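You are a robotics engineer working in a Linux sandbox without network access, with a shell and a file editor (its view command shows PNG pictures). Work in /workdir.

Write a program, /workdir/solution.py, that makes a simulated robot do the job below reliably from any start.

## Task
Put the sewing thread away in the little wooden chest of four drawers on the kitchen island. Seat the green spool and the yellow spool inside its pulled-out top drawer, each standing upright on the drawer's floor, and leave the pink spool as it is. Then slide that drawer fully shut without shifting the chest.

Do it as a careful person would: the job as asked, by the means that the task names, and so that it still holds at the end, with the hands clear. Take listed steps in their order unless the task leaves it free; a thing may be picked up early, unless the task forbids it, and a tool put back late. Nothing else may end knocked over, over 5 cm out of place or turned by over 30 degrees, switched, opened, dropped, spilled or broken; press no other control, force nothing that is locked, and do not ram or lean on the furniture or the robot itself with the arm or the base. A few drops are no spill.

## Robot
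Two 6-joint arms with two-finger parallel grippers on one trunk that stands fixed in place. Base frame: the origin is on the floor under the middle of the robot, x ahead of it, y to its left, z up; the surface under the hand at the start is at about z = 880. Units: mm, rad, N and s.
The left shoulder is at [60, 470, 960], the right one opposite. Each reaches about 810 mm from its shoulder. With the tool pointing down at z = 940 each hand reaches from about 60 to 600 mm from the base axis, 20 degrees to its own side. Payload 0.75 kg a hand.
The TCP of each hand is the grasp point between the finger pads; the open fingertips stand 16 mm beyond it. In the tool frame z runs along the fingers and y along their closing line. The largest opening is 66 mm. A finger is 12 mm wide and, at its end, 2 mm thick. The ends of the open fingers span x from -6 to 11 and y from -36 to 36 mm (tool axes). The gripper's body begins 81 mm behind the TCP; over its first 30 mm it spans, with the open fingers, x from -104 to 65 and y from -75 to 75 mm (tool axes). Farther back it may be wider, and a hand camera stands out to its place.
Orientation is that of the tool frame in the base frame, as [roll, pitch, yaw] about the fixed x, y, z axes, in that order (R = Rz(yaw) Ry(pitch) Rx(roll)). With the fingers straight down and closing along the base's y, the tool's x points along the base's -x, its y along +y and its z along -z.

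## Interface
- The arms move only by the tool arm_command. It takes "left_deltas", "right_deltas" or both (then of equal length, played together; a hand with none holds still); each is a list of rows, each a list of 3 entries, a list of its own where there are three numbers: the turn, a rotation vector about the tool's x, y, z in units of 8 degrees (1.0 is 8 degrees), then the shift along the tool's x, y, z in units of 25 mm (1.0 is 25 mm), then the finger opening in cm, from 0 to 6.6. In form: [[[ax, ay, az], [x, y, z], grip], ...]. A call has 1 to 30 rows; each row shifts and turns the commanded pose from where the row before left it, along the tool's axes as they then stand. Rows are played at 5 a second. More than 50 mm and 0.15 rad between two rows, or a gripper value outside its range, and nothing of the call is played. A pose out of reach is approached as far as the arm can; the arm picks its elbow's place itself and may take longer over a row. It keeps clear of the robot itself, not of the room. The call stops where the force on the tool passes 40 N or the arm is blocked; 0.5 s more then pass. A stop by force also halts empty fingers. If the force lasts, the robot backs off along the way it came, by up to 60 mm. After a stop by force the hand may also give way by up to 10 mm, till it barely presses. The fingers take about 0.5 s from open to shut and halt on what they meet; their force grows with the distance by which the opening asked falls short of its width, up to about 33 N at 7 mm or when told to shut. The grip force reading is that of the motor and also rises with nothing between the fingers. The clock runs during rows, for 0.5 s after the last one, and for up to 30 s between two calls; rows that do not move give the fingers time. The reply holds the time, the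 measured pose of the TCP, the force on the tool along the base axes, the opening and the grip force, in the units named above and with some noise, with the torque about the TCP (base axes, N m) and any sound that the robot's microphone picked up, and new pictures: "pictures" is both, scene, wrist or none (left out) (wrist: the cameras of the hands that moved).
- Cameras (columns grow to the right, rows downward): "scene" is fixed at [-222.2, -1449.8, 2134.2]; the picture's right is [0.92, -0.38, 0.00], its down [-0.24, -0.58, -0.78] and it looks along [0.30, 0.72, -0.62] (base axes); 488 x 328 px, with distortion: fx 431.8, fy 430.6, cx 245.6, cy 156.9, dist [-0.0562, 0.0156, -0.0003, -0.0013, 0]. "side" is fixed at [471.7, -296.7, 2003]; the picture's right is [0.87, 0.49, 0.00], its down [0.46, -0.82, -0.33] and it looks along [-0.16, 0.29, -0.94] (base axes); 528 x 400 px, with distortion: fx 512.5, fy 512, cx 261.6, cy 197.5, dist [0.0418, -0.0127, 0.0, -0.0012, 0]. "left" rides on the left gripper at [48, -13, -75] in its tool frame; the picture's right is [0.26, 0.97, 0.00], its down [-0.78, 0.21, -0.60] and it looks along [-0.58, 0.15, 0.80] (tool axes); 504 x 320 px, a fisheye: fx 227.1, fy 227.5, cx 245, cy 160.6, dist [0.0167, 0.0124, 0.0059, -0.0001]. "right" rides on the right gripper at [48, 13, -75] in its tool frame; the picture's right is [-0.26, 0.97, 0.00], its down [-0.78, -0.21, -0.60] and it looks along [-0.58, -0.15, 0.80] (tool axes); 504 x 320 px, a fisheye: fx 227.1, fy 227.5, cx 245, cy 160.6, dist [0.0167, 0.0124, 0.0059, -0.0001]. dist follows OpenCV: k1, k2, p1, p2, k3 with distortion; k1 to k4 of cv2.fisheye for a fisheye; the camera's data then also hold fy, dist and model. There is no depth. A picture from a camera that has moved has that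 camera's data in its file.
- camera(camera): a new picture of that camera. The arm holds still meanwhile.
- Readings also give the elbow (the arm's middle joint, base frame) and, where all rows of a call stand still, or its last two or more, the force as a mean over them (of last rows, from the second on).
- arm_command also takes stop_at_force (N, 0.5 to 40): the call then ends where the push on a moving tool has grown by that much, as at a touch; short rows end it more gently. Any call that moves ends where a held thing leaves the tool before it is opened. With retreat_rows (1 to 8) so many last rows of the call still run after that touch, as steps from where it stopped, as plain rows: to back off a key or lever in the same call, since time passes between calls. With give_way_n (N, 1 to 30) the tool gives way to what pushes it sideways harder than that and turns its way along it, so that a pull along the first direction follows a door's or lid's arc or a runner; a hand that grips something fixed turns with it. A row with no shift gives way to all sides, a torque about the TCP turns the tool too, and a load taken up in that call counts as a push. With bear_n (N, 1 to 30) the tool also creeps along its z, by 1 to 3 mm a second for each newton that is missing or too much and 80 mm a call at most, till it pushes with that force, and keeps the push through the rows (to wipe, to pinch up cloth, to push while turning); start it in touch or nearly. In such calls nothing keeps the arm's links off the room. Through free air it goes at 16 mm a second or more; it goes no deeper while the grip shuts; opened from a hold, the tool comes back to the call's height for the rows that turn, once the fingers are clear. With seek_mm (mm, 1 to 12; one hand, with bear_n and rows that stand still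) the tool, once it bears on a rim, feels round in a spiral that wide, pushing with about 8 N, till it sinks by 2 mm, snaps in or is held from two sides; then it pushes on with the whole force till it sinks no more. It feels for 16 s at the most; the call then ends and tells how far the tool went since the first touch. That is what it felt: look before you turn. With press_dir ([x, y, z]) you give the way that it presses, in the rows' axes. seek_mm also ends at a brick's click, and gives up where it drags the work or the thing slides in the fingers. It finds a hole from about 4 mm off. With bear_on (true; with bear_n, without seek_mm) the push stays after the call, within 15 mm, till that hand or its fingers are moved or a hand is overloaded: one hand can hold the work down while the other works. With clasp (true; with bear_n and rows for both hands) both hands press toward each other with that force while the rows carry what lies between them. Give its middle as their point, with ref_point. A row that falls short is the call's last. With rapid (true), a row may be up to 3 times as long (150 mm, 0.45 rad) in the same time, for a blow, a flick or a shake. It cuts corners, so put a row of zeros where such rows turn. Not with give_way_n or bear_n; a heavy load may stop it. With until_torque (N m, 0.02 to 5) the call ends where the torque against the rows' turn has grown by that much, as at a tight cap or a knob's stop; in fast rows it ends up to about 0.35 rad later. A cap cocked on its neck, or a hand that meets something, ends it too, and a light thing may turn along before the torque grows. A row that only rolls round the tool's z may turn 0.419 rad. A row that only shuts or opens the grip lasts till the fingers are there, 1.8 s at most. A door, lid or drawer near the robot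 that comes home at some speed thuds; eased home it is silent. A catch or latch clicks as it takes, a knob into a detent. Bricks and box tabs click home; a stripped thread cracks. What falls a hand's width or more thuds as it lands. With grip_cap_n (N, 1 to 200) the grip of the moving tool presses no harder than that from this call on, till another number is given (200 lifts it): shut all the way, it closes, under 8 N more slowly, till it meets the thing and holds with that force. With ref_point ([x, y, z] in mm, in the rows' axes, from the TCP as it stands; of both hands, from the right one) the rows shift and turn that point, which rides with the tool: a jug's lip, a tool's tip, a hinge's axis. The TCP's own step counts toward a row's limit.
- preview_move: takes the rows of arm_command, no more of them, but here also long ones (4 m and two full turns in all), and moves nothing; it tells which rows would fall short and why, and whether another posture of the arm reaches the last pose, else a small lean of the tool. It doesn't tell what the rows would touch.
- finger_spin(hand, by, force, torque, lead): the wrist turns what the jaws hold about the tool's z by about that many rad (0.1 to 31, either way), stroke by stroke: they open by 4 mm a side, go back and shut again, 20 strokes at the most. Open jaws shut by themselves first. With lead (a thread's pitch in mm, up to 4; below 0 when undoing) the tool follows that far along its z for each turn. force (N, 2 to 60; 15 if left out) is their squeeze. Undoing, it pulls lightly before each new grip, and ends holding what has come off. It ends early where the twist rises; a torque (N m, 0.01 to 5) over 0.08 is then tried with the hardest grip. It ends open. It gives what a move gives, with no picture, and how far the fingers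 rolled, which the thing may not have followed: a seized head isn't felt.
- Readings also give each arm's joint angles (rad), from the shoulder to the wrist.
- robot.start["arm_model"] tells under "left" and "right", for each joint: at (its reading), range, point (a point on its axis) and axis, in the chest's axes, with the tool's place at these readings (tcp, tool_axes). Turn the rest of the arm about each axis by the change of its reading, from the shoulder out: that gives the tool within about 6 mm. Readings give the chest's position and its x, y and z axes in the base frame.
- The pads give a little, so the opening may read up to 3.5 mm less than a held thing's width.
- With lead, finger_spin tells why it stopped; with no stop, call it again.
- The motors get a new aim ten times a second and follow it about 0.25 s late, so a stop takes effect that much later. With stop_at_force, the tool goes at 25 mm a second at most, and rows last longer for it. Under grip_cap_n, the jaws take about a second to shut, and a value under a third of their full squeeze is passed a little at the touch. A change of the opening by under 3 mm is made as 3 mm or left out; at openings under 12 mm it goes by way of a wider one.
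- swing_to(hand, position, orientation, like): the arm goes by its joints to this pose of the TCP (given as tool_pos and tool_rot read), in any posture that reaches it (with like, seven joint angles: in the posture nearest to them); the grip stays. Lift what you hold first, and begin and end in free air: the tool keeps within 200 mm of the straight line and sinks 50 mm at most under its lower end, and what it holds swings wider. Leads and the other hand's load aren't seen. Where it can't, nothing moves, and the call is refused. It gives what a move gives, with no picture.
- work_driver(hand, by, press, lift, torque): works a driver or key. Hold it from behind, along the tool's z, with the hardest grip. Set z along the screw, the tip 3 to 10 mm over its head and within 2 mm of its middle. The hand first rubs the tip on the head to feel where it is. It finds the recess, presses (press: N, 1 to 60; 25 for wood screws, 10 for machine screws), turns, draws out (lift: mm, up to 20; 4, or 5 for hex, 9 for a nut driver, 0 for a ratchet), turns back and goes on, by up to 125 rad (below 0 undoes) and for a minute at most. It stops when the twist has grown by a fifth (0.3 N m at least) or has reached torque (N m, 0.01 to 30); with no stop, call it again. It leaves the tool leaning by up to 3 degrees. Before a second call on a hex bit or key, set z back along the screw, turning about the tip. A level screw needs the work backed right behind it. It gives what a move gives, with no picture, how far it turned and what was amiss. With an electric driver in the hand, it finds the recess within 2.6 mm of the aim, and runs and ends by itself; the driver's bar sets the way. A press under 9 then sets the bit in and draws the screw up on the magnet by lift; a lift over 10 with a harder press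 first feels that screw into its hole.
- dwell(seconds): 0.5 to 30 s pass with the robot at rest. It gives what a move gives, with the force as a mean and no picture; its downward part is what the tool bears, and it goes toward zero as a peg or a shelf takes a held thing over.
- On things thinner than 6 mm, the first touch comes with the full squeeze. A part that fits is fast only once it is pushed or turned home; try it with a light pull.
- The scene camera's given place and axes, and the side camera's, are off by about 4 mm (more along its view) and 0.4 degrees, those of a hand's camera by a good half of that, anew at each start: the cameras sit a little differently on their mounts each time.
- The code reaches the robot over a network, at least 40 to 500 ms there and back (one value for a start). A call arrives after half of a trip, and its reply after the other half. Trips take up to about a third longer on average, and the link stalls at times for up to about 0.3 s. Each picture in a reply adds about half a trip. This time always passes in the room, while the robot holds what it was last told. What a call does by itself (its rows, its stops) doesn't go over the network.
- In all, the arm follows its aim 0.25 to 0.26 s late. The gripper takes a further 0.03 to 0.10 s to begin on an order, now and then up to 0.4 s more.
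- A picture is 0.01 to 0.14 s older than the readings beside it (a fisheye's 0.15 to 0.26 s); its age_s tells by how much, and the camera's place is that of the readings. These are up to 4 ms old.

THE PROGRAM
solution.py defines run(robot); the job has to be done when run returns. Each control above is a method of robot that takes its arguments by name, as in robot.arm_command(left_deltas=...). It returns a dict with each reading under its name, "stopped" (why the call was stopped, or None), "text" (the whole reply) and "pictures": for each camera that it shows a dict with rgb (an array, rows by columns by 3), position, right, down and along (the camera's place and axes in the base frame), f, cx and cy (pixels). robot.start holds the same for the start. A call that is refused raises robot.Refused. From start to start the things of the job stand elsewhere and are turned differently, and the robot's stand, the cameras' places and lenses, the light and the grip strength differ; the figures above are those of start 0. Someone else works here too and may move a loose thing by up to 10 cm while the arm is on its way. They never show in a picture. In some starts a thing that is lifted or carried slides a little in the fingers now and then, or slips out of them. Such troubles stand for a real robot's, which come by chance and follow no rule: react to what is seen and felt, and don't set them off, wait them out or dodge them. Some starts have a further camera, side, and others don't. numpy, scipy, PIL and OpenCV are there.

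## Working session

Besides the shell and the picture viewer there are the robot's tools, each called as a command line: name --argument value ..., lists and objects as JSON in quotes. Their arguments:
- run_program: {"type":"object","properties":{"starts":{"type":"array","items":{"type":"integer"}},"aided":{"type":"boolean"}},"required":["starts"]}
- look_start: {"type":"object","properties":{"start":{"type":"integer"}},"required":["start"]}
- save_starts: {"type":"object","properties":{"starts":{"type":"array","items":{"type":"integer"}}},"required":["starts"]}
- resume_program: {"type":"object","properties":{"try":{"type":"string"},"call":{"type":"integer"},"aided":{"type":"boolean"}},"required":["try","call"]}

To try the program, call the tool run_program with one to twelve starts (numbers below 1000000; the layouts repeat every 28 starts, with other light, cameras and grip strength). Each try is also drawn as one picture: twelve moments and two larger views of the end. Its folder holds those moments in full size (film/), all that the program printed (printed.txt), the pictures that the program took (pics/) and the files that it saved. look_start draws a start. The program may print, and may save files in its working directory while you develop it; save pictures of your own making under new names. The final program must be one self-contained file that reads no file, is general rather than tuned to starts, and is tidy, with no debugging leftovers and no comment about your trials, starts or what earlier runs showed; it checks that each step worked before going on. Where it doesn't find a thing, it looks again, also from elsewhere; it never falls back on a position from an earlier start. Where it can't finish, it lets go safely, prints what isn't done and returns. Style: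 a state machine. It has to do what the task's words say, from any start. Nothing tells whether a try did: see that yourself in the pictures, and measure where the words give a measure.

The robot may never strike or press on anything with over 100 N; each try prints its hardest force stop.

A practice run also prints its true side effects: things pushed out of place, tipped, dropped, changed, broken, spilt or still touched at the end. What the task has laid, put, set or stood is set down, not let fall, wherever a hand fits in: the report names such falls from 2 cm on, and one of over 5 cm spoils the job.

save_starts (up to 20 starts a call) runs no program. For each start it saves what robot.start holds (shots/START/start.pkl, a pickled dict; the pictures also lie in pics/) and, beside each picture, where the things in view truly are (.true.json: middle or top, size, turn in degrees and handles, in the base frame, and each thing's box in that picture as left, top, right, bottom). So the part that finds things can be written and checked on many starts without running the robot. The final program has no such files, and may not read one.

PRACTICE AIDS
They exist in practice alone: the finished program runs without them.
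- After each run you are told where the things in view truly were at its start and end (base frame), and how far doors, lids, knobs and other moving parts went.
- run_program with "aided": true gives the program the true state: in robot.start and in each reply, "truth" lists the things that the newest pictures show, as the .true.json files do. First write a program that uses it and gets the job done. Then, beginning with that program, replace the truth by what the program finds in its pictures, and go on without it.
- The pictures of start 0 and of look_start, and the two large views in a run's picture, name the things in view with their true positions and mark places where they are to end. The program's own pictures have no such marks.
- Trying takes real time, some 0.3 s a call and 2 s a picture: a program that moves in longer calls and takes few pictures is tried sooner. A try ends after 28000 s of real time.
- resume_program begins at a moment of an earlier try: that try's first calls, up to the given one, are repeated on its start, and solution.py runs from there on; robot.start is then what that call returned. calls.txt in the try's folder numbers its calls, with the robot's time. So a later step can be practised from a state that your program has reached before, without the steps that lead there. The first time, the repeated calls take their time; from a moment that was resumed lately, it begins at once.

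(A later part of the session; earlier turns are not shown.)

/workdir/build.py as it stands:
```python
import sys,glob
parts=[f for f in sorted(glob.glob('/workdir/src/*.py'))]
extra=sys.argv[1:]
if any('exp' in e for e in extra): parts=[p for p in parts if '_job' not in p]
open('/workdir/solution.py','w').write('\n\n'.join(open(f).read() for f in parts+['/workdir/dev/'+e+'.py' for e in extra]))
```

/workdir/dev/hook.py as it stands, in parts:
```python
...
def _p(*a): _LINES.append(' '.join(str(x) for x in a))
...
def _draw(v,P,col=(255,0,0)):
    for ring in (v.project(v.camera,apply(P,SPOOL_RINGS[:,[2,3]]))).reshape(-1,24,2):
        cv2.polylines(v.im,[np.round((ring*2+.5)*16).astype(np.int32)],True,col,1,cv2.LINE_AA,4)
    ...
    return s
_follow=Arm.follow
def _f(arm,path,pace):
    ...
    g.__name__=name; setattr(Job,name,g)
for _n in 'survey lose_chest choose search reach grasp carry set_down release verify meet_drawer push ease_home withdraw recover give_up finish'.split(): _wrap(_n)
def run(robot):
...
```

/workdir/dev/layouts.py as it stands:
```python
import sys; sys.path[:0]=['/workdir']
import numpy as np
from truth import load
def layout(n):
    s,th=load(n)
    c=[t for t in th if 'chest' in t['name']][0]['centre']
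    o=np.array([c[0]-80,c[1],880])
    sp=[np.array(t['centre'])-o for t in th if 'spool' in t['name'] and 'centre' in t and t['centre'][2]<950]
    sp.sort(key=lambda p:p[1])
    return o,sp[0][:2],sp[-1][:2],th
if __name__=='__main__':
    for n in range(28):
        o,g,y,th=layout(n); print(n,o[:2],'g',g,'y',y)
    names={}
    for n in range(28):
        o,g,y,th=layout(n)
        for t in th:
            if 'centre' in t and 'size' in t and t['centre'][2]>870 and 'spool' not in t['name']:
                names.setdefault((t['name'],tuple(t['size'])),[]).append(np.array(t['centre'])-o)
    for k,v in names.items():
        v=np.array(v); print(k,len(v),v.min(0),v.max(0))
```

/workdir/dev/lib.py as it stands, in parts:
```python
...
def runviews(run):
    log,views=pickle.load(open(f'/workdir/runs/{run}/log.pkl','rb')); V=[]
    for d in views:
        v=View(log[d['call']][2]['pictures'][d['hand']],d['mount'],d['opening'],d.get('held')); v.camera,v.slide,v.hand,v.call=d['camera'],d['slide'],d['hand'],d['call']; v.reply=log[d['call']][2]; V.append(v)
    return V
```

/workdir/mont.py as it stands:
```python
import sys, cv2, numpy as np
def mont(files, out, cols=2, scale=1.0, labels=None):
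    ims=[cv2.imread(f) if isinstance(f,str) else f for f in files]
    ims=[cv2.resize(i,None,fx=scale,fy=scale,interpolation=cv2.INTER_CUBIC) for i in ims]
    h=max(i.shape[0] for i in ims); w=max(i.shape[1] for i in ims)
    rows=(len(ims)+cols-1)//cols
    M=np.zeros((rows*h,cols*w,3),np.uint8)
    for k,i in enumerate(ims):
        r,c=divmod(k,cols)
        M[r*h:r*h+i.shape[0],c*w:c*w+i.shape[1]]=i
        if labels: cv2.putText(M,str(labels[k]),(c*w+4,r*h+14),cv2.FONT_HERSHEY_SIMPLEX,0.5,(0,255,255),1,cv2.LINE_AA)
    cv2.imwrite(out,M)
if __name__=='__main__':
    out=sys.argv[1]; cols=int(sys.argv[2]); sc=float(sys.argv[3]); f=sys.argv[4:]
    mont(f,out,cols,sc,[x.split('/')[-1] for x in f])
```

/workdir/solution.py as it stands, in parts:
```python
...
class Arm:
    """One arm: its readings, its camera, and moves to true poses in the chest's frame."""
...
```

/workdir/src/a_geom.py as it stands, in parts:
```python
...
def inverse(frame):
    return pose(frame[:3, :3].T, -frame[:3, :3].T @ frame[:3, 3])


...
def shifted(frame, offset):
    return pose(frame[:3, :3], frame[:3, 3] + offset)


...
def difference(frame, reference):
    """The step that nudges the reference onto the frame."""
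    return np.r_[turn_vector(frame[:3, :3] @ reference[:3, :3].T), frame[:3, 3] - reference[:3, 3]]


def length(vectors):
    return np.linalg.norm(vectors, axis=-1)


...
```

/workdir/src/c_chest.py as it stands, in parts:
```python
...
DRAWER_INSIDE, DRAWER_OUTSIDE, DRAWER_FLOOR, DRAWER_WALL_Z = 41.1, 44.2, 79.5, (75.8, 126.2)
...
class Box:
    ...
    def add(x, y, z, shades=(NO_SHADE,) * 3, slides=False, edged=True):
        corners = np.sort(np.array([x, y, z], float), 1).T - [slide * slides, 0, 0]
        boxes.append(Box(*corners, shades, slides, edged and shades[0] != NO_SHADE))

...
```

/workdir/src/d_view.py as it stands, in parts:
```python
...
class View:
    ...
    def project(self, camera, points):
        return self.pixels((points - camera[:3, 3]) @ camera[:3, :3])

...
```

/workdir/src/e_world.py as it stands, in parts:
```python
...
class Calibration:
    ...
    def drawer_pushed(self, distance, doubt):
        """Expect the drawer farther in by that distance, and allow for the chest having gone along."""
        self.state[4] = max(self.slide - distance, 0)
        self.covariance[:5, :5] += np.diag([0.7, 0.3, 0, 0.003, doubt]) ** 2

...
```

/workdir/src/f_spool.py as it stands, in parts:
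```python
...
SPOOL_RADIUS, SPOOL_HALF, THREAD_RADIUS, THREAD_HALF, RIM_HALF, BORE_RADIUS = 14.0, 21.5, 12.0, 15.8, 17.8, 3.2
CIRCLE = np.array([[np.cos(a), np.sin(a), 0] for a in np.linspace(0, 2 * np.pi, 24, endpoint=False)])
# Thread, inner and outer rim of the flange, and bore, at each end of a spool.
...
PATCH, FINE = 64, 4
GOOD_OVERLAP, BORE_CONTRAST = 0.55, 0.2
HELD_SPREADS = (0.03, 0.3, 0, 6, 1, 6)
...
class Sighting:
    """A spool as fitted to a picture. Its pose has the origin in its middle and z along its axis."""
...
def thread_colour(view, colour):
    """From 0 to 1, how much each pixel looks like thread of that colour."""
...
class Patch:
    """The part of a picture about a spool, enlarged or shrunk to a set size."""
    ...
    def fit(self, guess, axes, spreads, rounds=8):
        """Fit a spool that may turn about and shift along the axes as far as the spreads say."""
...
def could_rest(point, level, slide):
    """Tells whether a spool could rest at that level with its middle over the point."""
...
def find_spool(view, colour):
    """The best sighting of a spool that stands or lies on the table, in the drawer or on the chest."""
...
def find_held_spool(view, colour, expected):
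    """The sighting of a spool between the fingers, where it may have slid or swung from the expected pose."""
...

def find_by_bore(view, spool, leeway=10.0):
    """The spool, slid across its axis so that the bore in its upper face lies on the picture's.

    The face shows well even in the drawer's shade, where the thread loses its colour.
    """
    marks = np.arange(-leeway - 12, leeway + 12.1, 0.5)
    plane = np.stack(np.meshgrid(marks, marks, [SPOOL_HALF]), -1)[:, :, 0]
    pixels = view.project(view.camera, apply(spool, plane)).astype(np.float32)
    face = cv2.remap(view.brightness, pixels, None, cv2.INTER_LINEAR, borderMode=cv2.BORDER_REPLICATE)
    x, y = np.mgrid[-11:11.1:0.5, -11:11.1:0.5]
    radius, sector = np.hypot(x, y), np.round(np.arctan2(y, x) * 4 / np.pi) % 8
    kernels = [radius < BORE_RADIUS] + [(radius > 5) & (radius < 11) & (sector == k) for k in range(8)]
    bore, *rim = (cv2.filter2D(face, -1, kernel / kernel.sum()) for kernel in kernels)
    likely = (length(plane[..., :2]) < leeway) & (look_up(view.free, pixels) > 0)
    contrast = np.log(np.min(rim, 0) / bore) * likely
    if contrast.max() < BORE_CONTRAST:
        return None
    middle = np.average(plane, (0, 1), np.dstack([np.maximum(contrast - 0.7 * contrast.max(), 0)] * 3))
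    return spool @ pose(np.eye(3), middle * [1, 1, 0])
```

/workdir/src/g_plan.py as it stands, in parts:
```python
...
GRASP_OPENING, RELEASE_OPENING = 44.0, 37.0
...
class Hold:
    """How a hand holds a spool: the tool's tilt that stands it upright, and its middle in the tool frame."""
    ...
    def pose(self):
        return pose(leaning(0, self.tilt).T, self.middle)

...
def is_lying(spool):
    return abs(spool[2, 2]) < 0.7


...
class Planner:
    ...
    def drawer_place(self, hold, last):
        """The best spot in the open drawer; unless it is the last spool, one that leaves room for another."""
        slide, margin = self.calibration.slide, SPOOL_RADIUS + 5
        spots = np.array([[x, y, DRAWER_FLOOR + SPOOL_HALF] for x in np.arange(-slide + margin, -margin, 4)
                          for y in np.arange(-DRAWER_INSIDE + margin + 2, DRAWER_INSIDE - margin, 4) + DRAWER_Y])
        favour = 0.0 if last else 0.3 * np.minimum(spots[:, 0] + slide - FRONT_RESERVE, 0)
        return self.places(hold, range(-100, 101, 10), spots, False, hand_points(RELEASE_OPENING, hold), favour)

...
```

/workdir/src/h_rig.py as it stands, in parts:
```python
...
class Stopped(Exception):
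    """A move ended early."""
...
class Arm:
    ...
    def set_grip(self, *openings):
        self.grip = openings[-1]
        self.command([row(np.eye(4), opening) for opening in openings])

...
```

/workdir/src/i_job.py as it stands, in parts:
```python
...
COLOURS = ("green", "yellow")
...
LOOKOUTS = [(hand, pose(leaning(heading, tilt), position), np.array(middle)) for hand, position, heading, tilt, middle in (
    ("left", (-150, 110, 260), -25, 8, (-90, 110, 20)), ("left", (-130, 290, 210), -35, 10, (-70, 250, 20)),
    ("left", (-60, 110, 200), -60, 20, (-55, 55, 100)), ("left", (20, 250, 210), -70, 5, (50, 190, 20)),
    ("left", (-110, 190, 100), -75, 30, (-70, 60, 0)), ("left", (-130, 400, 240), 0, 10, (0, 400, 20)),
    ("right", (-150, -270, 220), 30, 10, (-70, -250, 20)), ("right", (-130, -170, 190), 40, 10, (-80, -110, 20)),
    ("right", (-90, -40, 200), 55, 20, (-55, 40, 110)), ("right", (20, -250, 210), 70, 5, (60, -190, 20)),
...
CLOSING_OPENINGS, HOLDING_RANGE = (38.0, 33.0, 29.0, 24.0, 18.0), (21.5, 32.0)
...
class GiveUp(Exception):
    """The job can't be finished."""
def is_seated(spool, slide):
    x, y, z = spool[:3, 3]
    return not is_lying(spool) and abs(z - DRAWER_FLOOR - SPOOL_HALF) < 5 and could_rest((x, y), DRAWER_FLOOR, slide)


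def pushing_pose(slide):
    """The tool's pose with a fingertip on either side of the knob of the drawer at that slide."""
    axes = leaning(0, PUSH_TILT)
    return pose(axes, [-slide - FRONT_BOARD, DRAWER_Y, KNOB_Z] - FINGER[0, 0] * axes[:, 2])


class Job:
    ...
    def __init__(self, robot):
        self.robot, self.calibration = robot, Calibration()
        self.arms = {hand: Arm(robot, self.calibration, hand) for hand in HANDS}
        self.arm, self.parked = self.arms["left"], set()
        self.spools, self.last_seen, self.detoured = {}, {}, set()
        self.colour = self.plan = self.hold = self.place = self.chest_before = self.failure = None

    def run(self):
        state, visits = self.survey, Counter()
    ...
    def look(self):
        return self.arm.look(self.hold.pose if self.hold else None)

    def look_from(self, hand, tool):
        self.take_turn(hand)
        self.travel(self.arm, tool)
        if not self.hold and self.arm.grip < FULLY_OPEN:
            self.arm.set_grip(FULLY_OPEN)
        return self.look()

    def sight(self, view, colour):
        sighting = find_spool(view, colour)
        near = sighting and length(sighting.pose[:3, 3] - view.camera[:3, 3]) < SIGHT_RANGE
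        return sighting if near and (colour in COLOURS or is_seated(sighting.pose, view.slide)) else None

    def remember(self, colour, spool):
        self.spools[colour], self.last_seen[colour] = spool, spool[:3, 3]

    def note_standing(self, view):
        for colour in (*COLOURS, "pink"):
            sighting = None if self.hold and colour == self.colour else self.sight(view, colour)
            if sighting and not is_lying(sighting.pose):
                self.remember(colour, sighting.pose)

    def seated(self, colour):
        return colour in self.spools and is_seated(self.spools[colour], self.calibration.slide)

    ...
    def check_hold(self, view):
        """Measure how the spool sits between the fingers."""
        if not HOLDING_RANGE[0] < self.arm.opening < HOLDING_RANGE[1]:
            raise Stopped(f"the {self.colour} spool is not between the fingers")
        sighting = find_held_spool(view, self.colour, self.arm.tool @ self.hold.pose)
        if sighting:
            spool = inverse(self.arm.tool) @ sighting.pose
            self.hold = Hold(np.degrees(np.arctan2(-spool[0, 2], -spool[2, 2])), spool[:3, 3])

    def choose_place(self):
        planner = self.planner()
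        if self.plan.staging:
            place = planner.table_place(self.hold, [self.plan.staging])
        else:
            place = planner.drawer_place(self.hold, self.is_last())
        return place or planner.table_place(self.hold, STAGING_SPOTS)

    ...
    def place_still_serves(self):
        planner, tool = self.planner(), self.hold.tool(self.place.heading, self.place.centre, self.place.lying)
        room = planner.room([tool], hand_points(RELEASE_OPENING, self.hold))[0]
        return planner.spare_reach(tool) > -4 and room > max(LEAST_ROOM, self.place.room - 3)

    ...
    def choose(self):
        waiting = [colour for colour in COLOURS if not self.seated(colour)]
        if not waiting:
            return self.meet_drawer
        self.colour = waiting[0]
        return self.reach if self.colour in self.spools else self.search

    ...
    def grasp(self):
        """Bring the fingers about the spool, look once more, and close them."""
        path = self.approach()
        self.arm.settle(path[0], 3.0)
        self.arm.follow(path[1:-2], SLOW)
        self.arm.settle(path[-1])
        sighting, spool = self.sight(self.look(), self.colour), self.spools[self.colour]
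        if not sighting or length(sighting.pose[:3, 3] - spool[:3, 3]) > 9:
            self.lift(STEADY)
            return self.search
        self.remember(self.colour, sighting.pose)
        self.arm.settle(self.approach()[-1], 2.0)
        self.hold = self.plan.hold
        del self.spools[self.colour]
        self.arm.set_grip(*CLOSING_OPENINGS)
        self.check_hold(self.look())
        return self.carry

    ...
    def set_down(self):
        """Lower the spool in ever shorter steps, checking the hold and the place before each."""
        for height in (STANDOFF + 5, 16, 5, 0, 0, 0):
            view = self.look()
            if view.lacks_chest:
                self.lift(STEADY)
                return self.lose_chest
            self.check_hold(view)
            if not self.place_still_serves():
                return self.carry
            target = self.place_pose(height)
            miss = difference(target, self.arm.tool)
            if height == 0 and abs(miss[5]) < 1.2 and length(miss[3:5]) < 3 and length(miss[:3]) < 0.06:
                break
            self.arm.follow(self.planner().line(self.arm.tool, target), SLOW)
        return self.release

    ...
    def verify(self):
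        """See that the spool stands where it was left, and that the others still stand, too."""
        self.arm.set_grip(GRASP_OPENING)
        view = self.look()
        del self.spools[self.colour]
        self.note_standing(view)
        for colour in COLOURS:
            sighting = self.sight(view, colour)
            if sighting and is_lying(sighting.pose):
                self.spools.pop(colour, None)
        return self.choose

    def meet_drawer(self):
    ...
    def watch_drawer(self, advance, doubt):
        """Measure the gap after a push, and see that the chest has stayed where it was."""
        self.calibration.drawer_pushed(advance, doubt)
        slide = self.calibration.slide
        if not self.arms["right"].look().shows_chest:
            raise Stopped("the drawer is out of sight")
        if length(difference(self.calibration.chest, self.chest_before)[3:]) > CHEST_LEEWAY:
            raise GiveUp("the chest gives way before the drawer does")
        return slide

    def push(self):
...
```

```bash
cd /workdir && python3 - <<'EOF'
import re
p='src/i_job.py'; s=open(p).read()
s=s.replace('''        self.spools, self.last_seen, self.detoured = {}, {}, set()
''','''        self.spools, self.seats, self.last_seen, self.detoured = {}, {}, {}, set()
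''')
s=s.replace('''    def sight(self, view, colour):
        sighting = find_spool(view, colour)
''','''    def sight(self, view, colour):
        """The spool as the view shows it, if it does. One that was seated is known by its bore."""
        if colour in self.seats:
            spool = find_by_bore(view, shifted(self.seats[colour], [-view.slide, 0, 0]), SEATED_CONTRAST)
            if spool is not None:
                return Sighting(spool, 1.0, 0.0)
        sighting = find_spool(view, colour)
''')
s=s.replace('''        """Measure how the spool sits between the fingers."""
        if not HOLDING_RANGE[0] < self.arm.opening < HOLDING_RANGE[1]:
            raise Stopped(f"the {self.colour} spool is not between the fingers")
        sighting = find_held_spool(view, self.colour, self.arm.tool @ self.hold.pose)
        if sighting:
            spool = inverse(self.arm.tool) @ sighting.pose
            self.hold = Hold(np.degrees(np.arctan2(-spool[0, 2], -spool[2, 2])), spool[:3, 3])
''','''        """Measure how the spool sits between the fingers, and tell whether that is known now.

        In the drawer's shade it can't be measured, but the bore shows whether it has slid.
        """
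        if not HOLDING_RANGE[0] < self.arm.opening < HOLDING_RANGE[1]:
            raise Stopped(f"the {self.colour} spool is not between the fingers")
        expected = self.arm.tool @ self.hold.pose
        if is_shaded(expected, view.slide):
            spool = find_by_bore(view, expected, HELD_CONTRAST)
            return spool is not None and length(difference(spool, expected)[3:]) < 3
        sighting = find_held_spool(view, self.colour, expected)
        if sighting:
            spool = inverse(self.arm.tool) @ sighting.pose
            self.hold = Hold(np.degrees(np.arctan2(-spool[0, 2], -spool[2, 2])), spool[:3, 3])
        return bool(sighting)
''')
s=s.replace('''def pushing_pose(slide):''','''def is_shaded(spool, slide):
    return spool[2, 3] < DRAWER_WALL_Z[1] + 8 and could_rest(spool[:3, 3], DRAWER_FLOOR, slide)


def pushing_pose(slide):''')
s=s.replace('''        self.hold = self.plan.hold
        del self.spools[self.colour]
''','''        self.hold, self.doubts = self.plan.hold, 0
        del self.spools[self.colour]
        self.seats.pop(self.colour, None)
''')
s=s.replace('''            self.check_hold(view)
            if not self.place_still_serves():
                return self.carry
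''','''            if not self.check_hold(view) and self.doubts < 2:
                self.doubts += 1
                return self.carry
            if not self.place_still_serves():
                return self.carry
''')
s=s.replace('''        if self.plan.staging:
            self.detoured.add(self.colour)
''','''        if self.plan.staging:
            self.detoured.add(self.colour)
        if is_shaded(spool, self.calibration.slide):
            self.seats[self.colour] = pose(np.eye(3), [spool[0, 3] + self.calibration.slide, spool[1, 3], SEATED_Z])
''')
s=s.replace('''        """See that the spool stands where it was left, and that the others still stand, too."""
        self.arm.set_grip(GRASP_OPENING)
        view = self.look()
        del self.spools[self.colour]
        self.note_standing(view)
        for colour in COLOURS:
            sighting = self.sight(view, colour)
            if sighting and is_lying(sighting.pose):
                self.spools.pop(colour, None)
        return self.choose
''','''        """See that the spool stands where it was left."""
        self.arm.set_grip(GRASP_OPENING)
        view = self.look()
        del self.spools[self.colour]
        self.note_standing(view)
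        return self.choose

    def inspect(self):
        """See both spools standing in the drawer at the same time, before it is shut."""
        view = self.look_from(*min(LOOKOUTS, key=lambda entry: (entry[0] != "left", -entry[2][2]))[:2])
        if not view.shows_chest:
            return self.lose_chest
        for colour in COLOURS:
            del self.spools[colour]
        self.note_standing(view)
        return self.meet_drawer if all(self.seated(colour) for colour in COLOURS) else self.choose
''')
s=s.replace('''        if not waiting:
            return self.meet_drawer
''','''        if not waiting:
            return self.inspect
''')
s=s.replace("abs(z - DRAWER_FLOOR - SPOOL_HALF) < 5","abs(z - SEATED_Z) < 5")
s=s.replace('''        self.colour = self.plan = self.hold = self.place = self.chest_before = self.failure = None
''','''        self.colour = self.plan = self.hold = self.place = self.chest_before = self.failure = None
        self.doubts = 0
''')
s=s.replace('''        self.calibration.drawer_pushed(advance, doubt)
        slide = self.calibration.slide
''','''        self.calibration.drawer_pushed(advance, doubt)
''').replace('''            raise GiveUp("the chest gives way before the drawer does")
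        return slide
''','''            raise GiveUp("the chest gives way before the drawer does")
''')
open(p,'w').write(s)
p='src/f_spool.py'; s=open(p).read()
s=s.replace('GOOD_OVERLAP, BORE_CONTRAST = 0.55, 0.2','GOOD_OVERLAP, HELD_CONTRAST, SEATED_CONTRAST = 0.55, 0.2, 0.28')
s=s.replace('def find_by_bore(view, spool, leeway=10.0):','def find_by_bore(view, spool, least_contrast, leeway=10.0):').replace('contrast.max() < BORE_CONTRAST','contrast.max() < least_contrast')
s=s.replace('''CIRCLE = np.array''','''SEATED_Z = DRAWER_FLOOR + SPOOL_HALF
CIRCLE = np.array''',1)
open(p,'w').write(s)
p='src/g_plan.py'; s=open(p).read()
s=s.replace('[x, y, DRAWER_FLOOR + SPOOL_HALF]','[x, y, SEATED_Z]').replace('0.3 * np.minimum(spots','0.5 * np.minimum(spots')
open(p,'w').write(s)
p='dev/hook.py'; s=open(p).read()
s=s.replace('verify meet_drawer','verify inspect meet_drawer')
s=s.replace('_follow=Arm.follow','''_fb=find_by_bore
def find_by_bore(v,P,c,**k):
    r=_fb(v,P,c,**k); m=0
    if r is not None:
        _draw(v,r,(0,255,255)); m=max(x for x in np.arange(0.1,1.2,.1) if x<c or _fb(v,P,x,**k) is not None)
    _p('     bore',P[:3,3],'NONE' if r is None else '-> %s c%.1f'%(r[:3,3]-P[:3,3],m))
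    return r
_follow=Arm.follow''')
open(p,'w').write(s)
EOF
python3 build.py hook && python3 -c "import solution"; cd dev && python3 layouts.py | head -28
```

```text
0 [420. -50.] g [  66. -153.] y [-44. 267.]
1 [420. -50.] g [-132. -225.] y [-30. 163.]
2 [470.  50.] g [ -16. -156.] y [-39. 138.]
3 [420.   0.] g [ 100. -220.] y [-112.  211.]
4 [420. -50.] g [ -50. -197.] y [-81. 260.]
5 [470.   0.] g [-121. -122.] y [ 28. 190.]
6 [470.   0.] g [ -37. -293.] y [-44. 143.]
7 [420. -50.] g [ 106. -151.] y [-106.  182.]
8 [470.   0.] g [ -38. -254.] y [ 95. 165.]
9 [420.   0.] g [ -77. -165.] y [-96.  94.]
10 [470.   0.] g [ -14. -319.] y [ 75. 148.]
11 [420.   0.] g [ -89. -281.] y [-33. 235.]
12 [420.   0.] g [  10. -197.] y [ 22. 248.]
13 [420.   0.] g [-79. -86.] y [-20. 266.]
14 [420. -50.] g [ -76. -317.] y [-34. 246.]
15 [420.  50.] g [-100. -233.] y [-52. 183.]
16 [420. -50.] g [  29. -258.] y [-96.  96.]
17 [420. -50.] g [ -80. -280.] y [-26. 171.]
18 [420.   0.] g [  68. -181.] y [-34. 221.]
19 [420.  50.] g [ -77. -158.] y [  9. 215.]
20 [420.   0.] g [ -78. -141.] y [-76. 187.]
21 [420.   0.] g [  49. -155.] y [-71. 185.]
22 [470.   0.] g [-93. -41.] y [-106.  107.]
23 [420. -50.] g [-106.  -61.] y [ 39. 228.]
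24 [470.  50.] g [  58. -203.] y [-74. 100.]
25 [420.  50.] g [-129.  -74.] y [-75. 262.]
26 [420.   0.] g [ -76. -232.] y [-59. 182.]
27 [420.   0.] g [ -34. -304.] y [ 29. 160.]
```

run_program --starts '[0,1,2,5]' --aided true

```text
start 0: the program ran to its end; ended at 155 s after 84 calls; force stops 0; side effects: none; picture: runs/010_start0/film.png
truly, at the start (base frame, mm): thread spool middle [486.0, -203.0, 901.0], turned 19.0 degrees; thread drawer top [381.0, 0.0, 959.0], turned -90.0 degrees; thread spool middle [376.0, 217.0, 901.0], turned -152.0 degrees; thread drawer middle [357.0, 0.0, 976.0], slid to 112.0 (shut 0.0, open 112.0); thread spool middle [421.0, 8.0, 981.0], turned 180.0 degrees; pegs drawer middle [469.0, 0.0, 911.0], slid to -0.0 (shut 0.0, open 112.0); buttons drawer middle [469.0, -100.0, 976.0], slid to 0.0 (shut 0.0, open 112.0); ice dish middle [400.0, 350.0, 898.0], turned 90.0 degrees; little sewing chest middle [500.0, -50.0, 953.0], turned -90.0 degrees; takoyaki dumpling middle [618.0, -714.0, 898.0], turned 92.0 degrees; takoyaki dumpling middle [625.0, -763.0, 901.0], turned 94.0 degrees; tea top drawer middle [388.0, -710.0, 729.0], slid to 0.0 (shut 0.0, open 276.0); coins drawer middle [469.0, -100.0, 911.0], slid to 0.0 (shut 0.0, open 112.0); takoyaki dumpling middle [634.0, -799.0, 900.0], turned 88.0 degrees; oblong plate middle [630.0, -780.0, 888.0], turned 90.0 degrees; takoyaki dumpling middle [634.0, -853.0, 901.0], turned 89.0 degrees
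truly, at the end (base frame, mm): thread spool middle [484.0, 9.0, 981.0], turned 0.0 degrees; thread spool middle [446.0, 1.0, 981.0], turned -110.0 degrees; thread drawer middle [469.0, 0.0, 976.0], slid to 0.0 (shut 0.0, open 112.0); ice dish middle [400.0, 350.0, 898.0], turned 90.0 degrees; white radish piece middle [400.0, 500.0, 930.0], turned 90.0 degrees; vacuum pump middle [388.0, 650.0, 1039.0], slid to -0.0 (shut 0.0, open 34.0); buttons drawer middle [469.0, -100.0, 976.0], slid to 0.0 (shut 0.0, open 112.0); vacuum keeper lid middle [403.0, 650.0, 975.0], turned to -0.0 degrees (shut 0.0, open 100.0); tableware top drawer middle [390.0, -270.0, 748.0], slid to 0.0 (shut 0.0, open 276.0); coins drawer middle [469.0, -100.0, 911.0], slid to 0.0 (shut 0.0, open 112.0); pegs drawer middle [469.0, 0.0, 911.0], slid to 0.0 (shut 0.0, open 112.0)
truly, parts that move: thread drawer slides from 0 (shut) to 112 (open) mm: 112 at the start, -0 to 112 on the way, 0 at the end; pegs drawer slides from 0 (shut) to 112 (open) mm: -0 at the start, -0 to -0 on the way, 0 at the end; buttons drawer slides from 0 (shut) to 112 (open) mm: 0 at the start, 0 to 0 on the way, 0 at the end; tea top drawer slides from 0 (shut) to 276 (open) mm: 0 at the start, 0 to 0 on the way, 0 at the end; coins drawer slides from 0 (shut) to 112 (open) mm: 0 at the start, 0 to 0 on the way, 0 at the end; seasoning top drawer slides from 0 (shut) to 276 (open) mm: 0 at the start, 0 to 0 on the way, 0 at the end; tableware top drawer slides from 0 (shut) to 276 (open) mm: 0 at the start, 0 to 0 on the way, 0 at the end; vacuum pump slides from 0 (shut) to 34 (open) mm: -0 at the start, -0 to -0 on the way, -0 at the end
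Done: both spools stand in the drawer, and it is shut.
surv reac gras carr set_ rele veri reac gras carr set_ rele veri insp meet push ease ease ease with fini

start 1: the program ran to its end; ended at 182 s after 99 calls; force stops 0; side effects: none; picture: runs/010_start1/film.png
truly, at the start (base frame, mm): thread spool middle [288.0, -275.0, 901.0], turned -162.0 degrees; thread drawer top [381.0, 0.0, 959.0], turned -90.0 degrees; thread spool middle [390.0, 113.0, 901.0], turned 25.0 degrees; thread drawer middle [357.0, 0.0, 976.0], slid to 112.0 (shut 0.0, open 112.0); thread spool middle [421.0, 8.0, 981.0], turned -180.0 degrees; buttons drawer middle [469.0, -100.0, 976.0], slid to 0.0 (shut 0.0, open 112.0); coins drawer middle [469.0, -100.0, 911.0], slid to 0.0 (shut 0.0, open 112.0); pegs drawer middle [469.0, 0.0, 911.0], slid to 0.0 (shut 0.0, open 112.0); little sewing chest middle [500.0, -50.0, 953.0], turned -90.0 degrees; ice dish middle [400.0, 350.0, 898.0], turned 90.0 degrees; seasoning top drawer middle [388.0, 170.0, 729.0], slid to 0.0 (shut 0.0, open 276.0); tableware top drawer middle [390.0, -270.0, 748.0], slid to 0.0 (shut 0.0, open 276.0); lettuce heart middle [644.0, -227.0, 898.0], turned 83.0 degrees; noodle bowl middle [645.0, -250.0, 921.0], turned 90.0 degrees; yuzu half middle [680.0, 82.0, 902.0], turned 90.0 degrees; mandarin half middle [680.0, 138.0, 902.0], turned 90.0 degrees
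truly, at the end (base frame, mm): thread spool middle [481.0, 1.0, 981.0], turned -143.0 degrees; thread spool middle [446.0, 0.0, 981.0], turned 66.0 degrees; thread drawer middle [469.0, 0.0, 976.0], slid to 0.0 (shut 0.0, open 112.0); ice dish middle [400.0, 350.0, 898.0], turned 90.0 degrees; white radish piece middle [400.0, 500.0, 930.0], turned 90.0 degrees; vacuum pump middle [388.0, 650.0, 1039.0], slid to -0.0 (shut 0.0, open 34.0); buttons drawer middle [469.0, -100.0, 976.0], slid to 0.0 (shut 0.0, open 112.0); vacuum keeper lid middle [402.0, 650.0, 975.0], turned to -0.0 degrees (shut 0.0, open 100.0); tableware top drawer middle [390.0, -270.0, 748.0], slid to 0.0 (shut 0.0, open 276.0); coins drawer middle [469.0, -100.0, 911.0], slid to 0.0 (shut 0.0, open 112.0); pegs drawer middle [469.0, 0.0, 911.0], slid to 0.0 (shut 0.0, open 112.0)
truly, parts that move: thread drawer slides from 0 (shut) to 112 (open) mm: 112 at the start, -0 to 112 on the way, 0 at the end; buttons drawer slides from 0 (shut) to 112 (open) mm: 0 at the start, 0 to 0 on the way, 0 at the end; coins drawer slides from 0 (shut) to 112 (open) mm: 0 at the start, 0 to 0 on the way, 0 at the end; pegs drawer slides from 0 (shut) to 112 (open) mm: 0 at the start, 0 to 0 on the way, 0 at the end; seasoning top drawer slides from 0 (shut) to 276 (open) mm: 0 at the start, 0 to 0 on the way, 0 at the end; tableware top drawer slides from 0 (shut) to 276 (open) mm: 0 at the start, 0 to 0 on the way, 0 at the end; tableware second drawer slides from 0 (shut) to 276 (open) mm: 0 at the start, 0 to 0 on the way, 0 at the end; vacuum pump slides from 0 (shut) to 34 (open) mm: -0 at the start, -0 to -0 on the way, -0 at the end
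Done: both spools stand in the drawer, and it is shut.
surv reac reac gras carr set_ rele veri reac sear reac gras carr set_ rele veri insp meet push ease ease ease with fini

start 2: the program ran to its end; ended at 170 s after 96 calls; force stops 0; side effects: none; picture: runs/010_start2/film.png
truly, at the start (base frame, mm): thread spool middle [454.0, -106.0, 901.0], turned 102.0 degrees; thread drawer top [431.0, 100.0, 959.0], turned -90.0 degrees; thread spool middle [431.0, 188.0, 901.0], turned 178.0 degrees; thread drawer middle [407.0, 100.0, 976.0], slid to 112.0 (shut 0.0, open 112.0); thread spool middle [471.0, 108.0, 981.0], turned 180.0 degrees; pegs drawer middle [519.0, 100.0, 911.0], slid to 0.0 (shut 0.0, open 112.0); buttons drawer middle [519.0, 0.0, 976.0], slid to 0.0 (shut 0.0, open 112.0); little sewing chest middle [550.0, 50.0, 953.0], turned -90.0 degrees; coins drawer middle [519.0, 0.0, 911.0], slid to 0.0 (shut 0.0, open 112.0); takoyaki dumpling middle [668.0, -614.0, 898.0], turned 92.0 degrees; takoyaki dumpling middle [675.0, -663.0, 901.0], turned 94.0 degrees; tea top drawer middle [438.0, -610.0, 729.0], slid to 0.0 (shut 0.0, open 276.0); takoyaki dumpling middle [684.0, -699.0, 900.0], turned 88.0 degrees; oblong plate middle [680.0, -680.0, 888.0], turned 90.0 degrees; takoyaki dumpling middle [684.0, -753.0, 901.0], turned 89.0 degrees; ice dish middle [450.0, 450.0, 898.0], turned 90.0 degrees
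truly, at the end (base frame, mm): thread spool middle [533.0, 83.0, 981.0], turned 41.0 degrees; thread spool middle [517.0, 117.0, 981.0], turned 168.0 degrees; thread drawer middle [519.0, 100.0, 976.0], slid to 0.0 (shut 0.0, open 112.0); ice dish middle [450.0, 450.0, 898.0], turned 90.0 degrees; white radish piece middle [450.0, 600.0, 930.0], turned 90.0 degrees; vacuum pump middle [438.0, 750.0, 1039.0], slid to -0.0 (shut 0.0, open 34.0); buttons drawer middle [519.0, 0.0, 976.0], slid to 0.0 (shut 0.0, open 112.0); vacuum keeper lid middle [453.0, 750.0, 975.0], turned to -0.0 degrees (shut 0.0, open 100.0); tableware top drawer middle [440.0, -170.0, 748.0], slid to 0.0 (shut 0.0, open 276.0); coins drawer middle [519.0, 0.0, 911.0], slid to 0.0 (shut 0.0, open 112.0); pegs drawer middle [519.0, 100.0, 911.0], slid to 0.0 (shut 0.0, open 112.0); thread spool middle [583.0, 108.0, 981.0], turned 180.0 degrees
truly, parts that move: thread drawer slides from 0 (shut) to 112 (open) mm: 112 at the start, -0 to 112 on the way, 0 at the end; pegs drawer slides from 0 (shut) to 112 (open) mm: 0 at the start, 0 to 0 on the way, 0 at the end; buttons drawer slides from 0 (shut) to 112 (open) mm: 0 at the start, 0 to 0 on the way, 0 at the end; coins drawer slides from 0 (shut) to 112 (open) mm: 0 at the start, 0 to 0 on the way, 0 at the end; tea top drawer slides from 0 (shut) to 276 (open) mm: 0 at the start, 0 to 0 on the way, 0 at the end; seasoning top drawer slides from 0 (shut) to 276 (open) mm: 0 at the start, 0 to 0 on the way, 0 at the end; tableware top drawer slides from 0 (shut) to 276 (open) mm: 0 at the start, 0 to 0 on the way, 0 at the end; tableware second drawer slides from 0 (shut) to 276 (open) mm: 0 at the start, 0 to 0 on the way, 0 at the end
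Done: both spools stand in the drawer, and it is shut.
surv reac reac reac gras carr set_ rele veri reac reac gras carr set_ rele veri insp meet push ease ease ease with fini

start 5: the program ran to its end; ended at 442 s after 178 calls; force stops 0; side effects: none; picture: runs/010_start5/film.png
truly, at the start (base frame, mm): thread spool middle [349.0, -122.0, 901.0], turned 173.0 degrees; thread drawer top [431.0, 50.0, 959.0], turned -90.0 degrees; thread spool middle [498.0, 190.0, 901.0], turned -15.0 degrees; thread drawer middle [407.0, 50.0, 976.0], slid to 112.0 (shut 0.0, open 112.0); thread spool middle [471.0, 58.0, 981.0], turned 180.0 degrees; ice dish middle [450.0, 400.0, 898.0], turned 90.0 degrees; buttons drawer middle [519.0, -50.0, 976.0], slid to 0.0 (shut 0.0, open 112.0); pegs drawer middle [519.0, 50.0, 911.0], slid to 0.0 (shut 0.0, open 112.0); coins drawer middle [519.0, -50.0, 911.0], slid to 0.0 (shut 0.0, open 112.0); little sewing chest middle [550.0, 0.0, 953.0], turned -90.0 degrees; white radish piece middle [450.0, 550.0, 930.0], turned 90.0 degrees; seasoning top drawer middle [438.0, 220.0, 729.0], slid to 0.0 (shut 0.0, open 276.0); pickling cucumber middle [721.0, 298.0, 903.0], turned 90.0 degrees; tableware top drawer middle [440.0, -220.0, 748.0], slid to 0.0 (shut 0.0, open 276.0); mandarin half middle [730.0, 188.0, 902.0], turned 90.0 degrees; pickling cucumber middle [721.0, 344.0, 903.0], turned 82.0 degrees
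truly, at the end (base frame, mm): thread spool middle [416.0, 53.0, 981.0], turned -145.0 degrees; thread drawer top [431.0, 50.0, 959.0], turned -90.0 degrees; thread spool middle [498.0, 190.0, 901.0], turned -15.0 degrees; thread drawer middle [407.0, 50.0, 976.0], slid to 112.0 (shut 0.0, open 112.0); ice dish middle [450.0, 400.0, 898.0], turned 90.0 degrees; white radish piece middle [450.0, 550.0, 930.0], turned 90.0 degrees; thread spool middle [471.0, 58.0, 981.0], turned 180.0 degrees; vacuum pump middle [438.0, 700.0, 1039.0], slid to -0.0 (shut 0.0, open 34.0); buttons drawer middle [519.0, -50.0, 976.0], slid to 0.0 (shut 0.0, open 112.0); tableware top drawer middle [440.0, -220.0, 748.0], slid to 0.0 (shut 0.0, open 276.0); vacuum keeper lid middle [453.0, 700.0, 975.0], turned to -0.0 degrees (shut 0.0, open 100.0); pegs drawer middle [519.0, 50.0, 911.0], slid to 0.0 (shut 0.0, open 112.0); seasoning top drawer middle [438.0, 220.0, 729.0], slid to 0.0 (shut 0.0, open 276.0)
truly, parts that move: thread drawer slides from 0 (shut) to 112 (open) mm: 112 at the start, 112 to 112 on the way, 112 at the end; buttons drawer slides from 0 (shut) to 112 (open) mm: 0 at the start, 0 to 0 on the way, 0 at the end; pegs drawer slides from 0 (shut) to 112 (open) mm: 0 at the start, 0 to 0 on the way, 0 at the end; coins drawer slides from 0 (shut) to 112 (open) mm: 0 at the start, 0 to 0 on the way, 0 at the end; seasoning top drawer slides from 0 (shut) to 276 (open) mm: 0 at the start, 0 to 0 on the way, 0 at the end; tableware top drawer slides from 0 (shut) to 276 (open) mm: 0 at the start, 0 to 0 on the way, 0 at the end; vacuum pump slides from 0 (shut) to 34 (open) mm: -0 at the start, -0 to -0 on the way, -0 at the end; vacuum keeper lid turns from 0 (shut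) to 100 (open) degrees: -0 at the start, -0 to -0 on the way, -0 at the end
Stopped in 'reach': row 2 steps farther than a row can; nothing moved
Not done, as the step 'choose' fails again and again: the yellow spool is not seated; the drawer is not shut.
surv reac reac reco reac reac gras carr set_ rele veri reac sear reac sear reac sear reac sear reac sear reac sear reac sear reac sear reac sear reac sear reac sear reac sear reac sear reac sear reac sear reac sear give fini
```

```bash
cd /workdir && ls runs | tail -5 && grep -n "" runs/010_start5/trace.txt | sed -n 1,125p | cut -d: -f2-
```

```text
009_start11
010_start0
010_start1
010_start2
010_start5
== survey  c0
       move c1 r [-190. -340.  250.] err [-0.8 -0.7 -2.1] 0.6
       move c2 l [-150.  110.  260.] err [-1.6 -2.9 -2.3] 0.1
 v0 c3 l ok 300/383 s110.6 [-121,-122,21] [28,190,21] [1,58,101]
     green [-120.2 -123.8   21.4]  0.73 0.27
     yellow [ 26.3 190.4  21.4]  0.62 0.38
     pink [  2.1  57.3 101. ]  0.82 0.20
       move c4 l [-130.  290.  210.] err [2.1 3.3 0.5] 0.4
 v1 c5 l ok 115/117 s111.1 [-121,-122,21] [28,190,21] [1,58,101]
     yellow [ 26.5 190.   21.4]  0.70 0.30
       move c6 l [-190.  340.  250.] err [ 0.4 -0.6 -0.4] 0.7
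       move c7 r [-150. -270.  220.] err [-0.3 -1.6  3.6] 0.2
 v2 c8 r ok 174/215 s111.7 [-121,-122,21] [28,190,21] [1,58,101]
     green [-125.9 -124.2   21.5]  0.63 0.38
       move c9 r [-130. -170.  190.] err [-0.5 -1.  -1. ] 0.3
 v3 c10 r ok 358/463 s112.0 [-121,-122,21] [28,190,21] [1,58,101]
     pink [  0.   56.9 101. ]  0.80 0.22
== choose  c10
== reach green c10
       move c11 r [-190. -340.  250.] err [ 2.6  3.4 -3.6] 0.7
       move c12 l [-126. -123.   86.] err [-0.6 -1.  -7.8] 1.0
 v4 c13 l ok 62/93 s111.9 [-115,-186,21] [28,190,21] [1,58,101]
     green [-115.3 -180.5   21.4]  0.89 0.11
   plan left tilt 30 h-60 room 12.0 None worth 8.9
== choose green c13
== reach green c13
== recover green c13
       move c15 l [-129. -126.  125.] err [ 1.5  0.3 23. ] 2.4
       move c16 l [-129. -126.  184.] err [ -1.5  -0.  -11.7] 1.6
== choose green c16
== reach green c16
       move c17 l [-190.  340.  250.] err [ 0.2  5.  -4.6] 1.7
       move c18 r [-116. -181.   86.] err [ 1.7 -3.3  3. ] 0.6
 v5 c19 r ok 235/351 s111.9 [-115,-186,21] [28,190,21] [1,58,101]
     green [-114.9 -186.6   21.4]  0.84 0.17
   plan right tilt 30 h40 room 12.0 None worth 8.1
== choose green c19
== reach green c19
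       move c20 r [-116. -187.   86.] err [ 0.2  1.3 -1.9] 0.2
 v6 c21 r ok 229/356 s111.8 [-115,-186,21] [28,190,21] [1,58,101]
     green [-115.3 -186.6   21.4]  0.83 0.18
   plan right tilt 30 h40 room 12.0 None worth 8.0
== grasp green c21
       move c22 r [-116. -187.   56.] err [-1.3 -1.3 -0.4] 0.3
       move c23 r [-116. -187.   41.] err [-1.3 -0.1  0.7] 0.1
       move c24 r [-116. -187.   41.] err [0.8 0.2 0.4] 0.6
 v7 c25 r ok 241/358 s111.8 [-115,-186,21] [28,190,21] [1,58,101]
     green [-117.2 -188.2   21.2]  0.89 0.12
       move c26 r [-118. -189.   41.] err [ 0.2  0.6 -1.1] 0.4
 v8 c28 r ok 146/191 s111.9 [-115,-185,22] [28,190,21] [1,58,101]
     held [-116.5 -186.6   20.8] t3 in tool [ 5.5 -0.1 17. ] 26 0.97 0.03 op 24.4
== carry green c28
       move c29 r [-119. -189.   83.] err [ 0.7  1.7 -0.6] 0.4
       move c30 r [-119. -189.  205.] err [ 1.8 -2.7 -0.4] 0.8
       move c31 r [-53.  51. 205.] err [-1.7  1.7  1.4] 0.4
   place h 80 [-52.9  53.9 101. ] room 10.5 spare 2
== set_down green c31
 v9 c32 r ok 100/138 s112.1 [-54,60,192]t6 [28,190,21] [1,58,101]
     held [-53.8  60.3 191.3] t10 in tool [ 5.3 -0.2 17.1] 26 0.97 0.03 op 24.4
       move c33 r [-53.  51. 169.] err [-0.2  0.3 -2.3] 0.5
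 v10 c34 r ok 118/165 s112.5 [-52,54,151]t1 [28,190,21] [1,58,101]
     held [-51.8  53.9 150.7] t5 in tool [ 5.5 -0.2 16.7] 26 0.97 0.04 op 24.4
       move c35 r [-53.  52. 134.] err [ 0.4  0.6 -1.5] 0.2
 v11 c36 r ok 104/147 s112.6 [-53,56,116]t3 [28,190,21] [1,58,101]
     bore [-51.5  55.1 116.2] -> [-0.2 -0.1 -0. ] c0.8
       move c37 r [-53.  52. 123.] err [ 1.4 -0.2 -3.8] 0.2
 v12 c38 r ok 108/156 s112.6 [-53,54,102]t4 [28,190,21] [1,58,101]
     bore [-51.1  53.9 102.4] -> [-0.2 -0.2  0. ] c0.7
       move c39 r [-53.  52. 118.] err [-0.9  0.3  2.5] 0.3
 v13 c40 r ok 100/157 s112.6 [-56,54,104]t4 [28,190,21] [1,58,101]
     bore [-53.7  54.4 103.8] -> [-0.2 -0.2 -0. ] c0.8
       move c41 r [-53.  52. 118.] err [-1.5 -0.6  1.8] 0.3
 v14 c42 r ok 110/160 s112.6 [-56,53,102]t4 [28,190,21] [1,58,101]
     bore [-53.9  53.4 102.4] -> [-0.2 -0.1 -0. ] c0.8
       move c43 r [-53.  52. 118.] err [ 0.5 -0.3  3.6] 0.4
== release green c43
       move c45 r [-53.  52. 167.] err [ 2.1 -0.3 -0.3] 0.3
== verify green c45
 v15 c47 r ok 96/173 s111.8 [-54,53,101] [28,190,21] [1,58,101]
     bore [-51.1  53.9 101. ] -> [-5.4 -1.3  0. ] c1.0
     pink [ -0.1  59.3 100.8]  0.76 0.26
== choose green c47
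== reach yellow c47
       move c48 r [-190. -340.  250.] err [ 3.9 -1.7 -3.8] 0.6
       move c49 l [ 27. 194.  85.] err [-2.  -2.9  2.9] 0.2
 v16 c50 l no 0/0 s111.8 [-54,53,101] [28,190,21] [1,58,101]
   plan left tilt 0 h90 room 12.0 None worth 3.4
== search yellow c50
       move c52 l [ 20. 250. 210.] err [-0.3  1.3 -3.3] 0.5
 v17 c54 l ok 114/114 s111.8 [-54,53,101] [28,190,21] [1,58,101]
       move c55 l [-130.  290.  210.] err [-0.5 -2.2 -2.3] 0.6
 v18 c56 l ok 194/222 s112.2 [-54,53,101] [28,190,21] [1,58,101]
     yellow [ 28.7 190.2  21.4]  0.72 0.29
== choose yellow c56
== reach yellow c56
       move c57 l [ 29. 194.  85.] err [2.  1.9 4.6] 0.4
 v19 c58 l no 0/0 s112.2 [-54,53,101] [28,190,21] [1,58,101]
   plan left tilt 0 h90 room 12.0 None worth 3.9
== search yellow c58
       move c60 l [ 20. 250. 210.] err [ 0.5  1.4 -0.7] 0.3
 v20 c62 l ok 113/113 s112.2 [-54,53,101] [28,190,21] [1,58,101]
       move c63 l [-130.  290.  210.] err [-1.3 -3.1 -2.6] 0.2
 v21 c64 l ok 187/217 s112.3 [-54,53,101] [28,190,21] [1,58,101]
     yellow [ 28.2 190.8  21.4]  0.72 0.28
== choose yellow c64
== reach yellow c64
       move c65 l [ 28. 194.  85.] err [0.8 1.9 3.4] 0.5
 v22 c66 l no 0/0 s112.3 [-54,53,101] [28,190,21] [1,58,101]
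   plan left tilt 0 h90 room 12.0 None worth 4.0
== search yellow c66
       move c68 l [ 20. 250. 210.] err [ 0.8 -0.7 -1.1] 0.3
 v23 c70 l ok 113/113 s112.3 [-54,53,101] [28,190,21] [1,58,101]
       move c71 l [-130.  290.  210.] err [ 0.6  1.2 -2.6] 0.6
 v24 c72 l ok 180/201 s112.4 [-54,53,101] [28,190,21] [1,58,101]
     yellow [ 28.4 190.5  21.4]  0.73 0.27
== choose yellow c72
== reach yellow c72
       move c73 l [ 28. 194.  85.] err [-1.1 -3.4  4.7] 0.4
 v25 c74 l no 0/0 s112.4 [-54,53,101] [28,190,21] [1,58,101]
   plan left tilt 0 h90 room 12.0 None worth 4.0
== search yellow c74
       move c76 l [ 20. 250. 210.] err [0.4 1.2 0.5] 0.1
 v26 c78 l ok 113/113 s112.4 [-54,53,101] [28,190,21] [1,58,101]
       move c79 l [-130.  290.  210.] err [ 0.2  0.4 -3.8] 0.6
 v27 c80 l ok 193/206 s112.4 [-54,53,101] [28,190,21] [1,58,101]
```

```bash
cd /workdir && python3 mont.py v/m.png 2 0.6 runs/010_start5/fit16.jpg runs/010_start5/fit17.jpg runs/010_start5/fit18.jpg runs/010_start5/fit04.jpg; cat dev/t24.py; sed -n 12,17p runs/010_start5/calls.txt | cut -c1-400
```

```text
from lib import *
V=runviews(sys.argv[1]); log,D=pickle.load(open(f'/workdir/runs/{sys.argv[1]}/log.pkl','rb')); rows=[]
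for i in map(int,sys.argv[2:]):
    v=V[i]; col=D[i]['colour']; th=thread_colour(v,col)
    a=np.clip((v.rgb[...,::-1]/255)**.6*255,0,255)[0:190,165:335]; b=np.dstack([th*255]*3)[0:190,165:335]
    rows.append(np.vstack([a,b]).astype(np.uint8))
cv2.imwrite('../v/m.png',cv2.resize(np.hstack(rows),None,fx=1.3,fy=1.3,interpolation=cv2.INTER_CUBIC))
12 31.8 s arm_command
13 32.0 s camera
14 35.3 s arm_command
15 38.1 s arm_command
16 40.1 s arm_command
17 46.3 s arm_command
```

View /workdir/v/m.png

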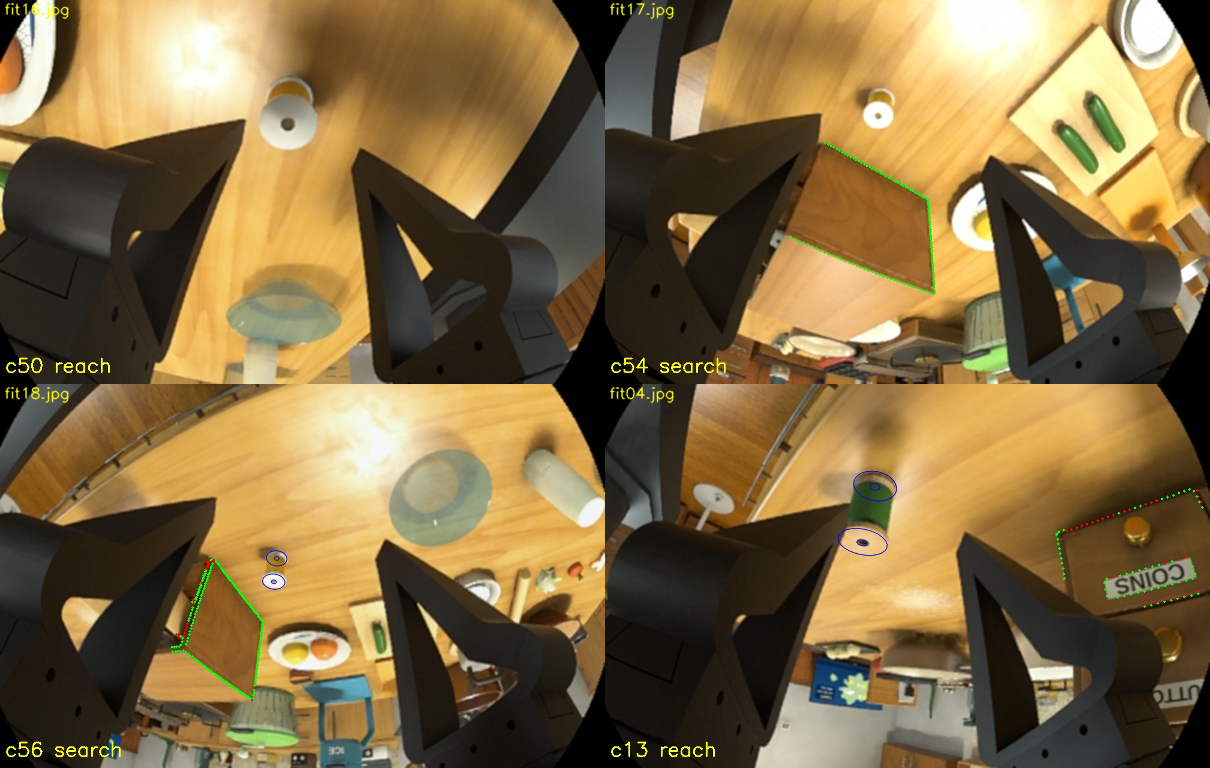

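```bash
cd /workdir/dev && cat > t28.py <<'EOF'
from lib import *
V=runviews(sys.argv[1]); col=sys.argv[2]; at=np.array(eval(sys.argv[3]),float); rows=[]
for i in map(int,sys.argv[4:]):
    v=V[i]; th=thread_colour(v,col); u=v.project(v.camera,at); r=int(v.focal[0]*60/length(at-v.camera[:3,3]))
    crop=lambda im: cv2.resize(cv2.getRectSubPix(im.astype(np.float32),(2*r,2*r),tuple(u)),(200,200),interpolation=cv2.INTER_CUBIC)
    rows.append(np.vstack([crop(v.rgb[...,::-1]),crop(np.dstack([th*255]*3))]).clip(0,255).astype(np.uint8))
    P=pose(np.eye(3),at); p=Patch(v,th,at); s=p.fit(P,np.eye(3),[0,0,0,30,30,.7]); b=find_by_bore(v,P,0.2)
    print(i,s.pose[:3,3],'%.2f %.2f'%(s.overlap,s.misfit),None if b is None else (b[:3,3],max(x for x in np.arange(.2,1.5,.1) if find_by_bore(v,P,x) is not None)))
cv2.imwrite('../v/m.png',np.hstack(rows))
EOF
python3 t28.py 010_start5 yellow 28,190,21.5 0 1 16 17 18 19
```

```text
0 [ 26.42 190.38  21.4 ] 0.62 0.38 None
1 [ 26.72 189.99  21.42] 0.70 0.30 (array([ 26.21, 190.73,  21.5 ]), np.float64(0.2))
16 [ 29.01 191.2   21.49] 0.46 0.57 (array([ 29.23, 191.08,  21.5 ]), np.float64(0.30000000000000004))
17 [ 28.99 190.96  21.45] 0.47 0.55 (array([ 29.47, 191.28,  21.5 ]), np.float64(0.30000000000000004))
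18 [ 28.53 190.28  21.43] 0.72 0.29 (array([ 28.01, 190.55,  21.5 ]), np.float64(0.2))
19 [ 27.11 191.69  21.48] 0.41 0.61 (array([ 27.15, 191.82,  21.5 ]), np.float64(0.30000000000000004))
```

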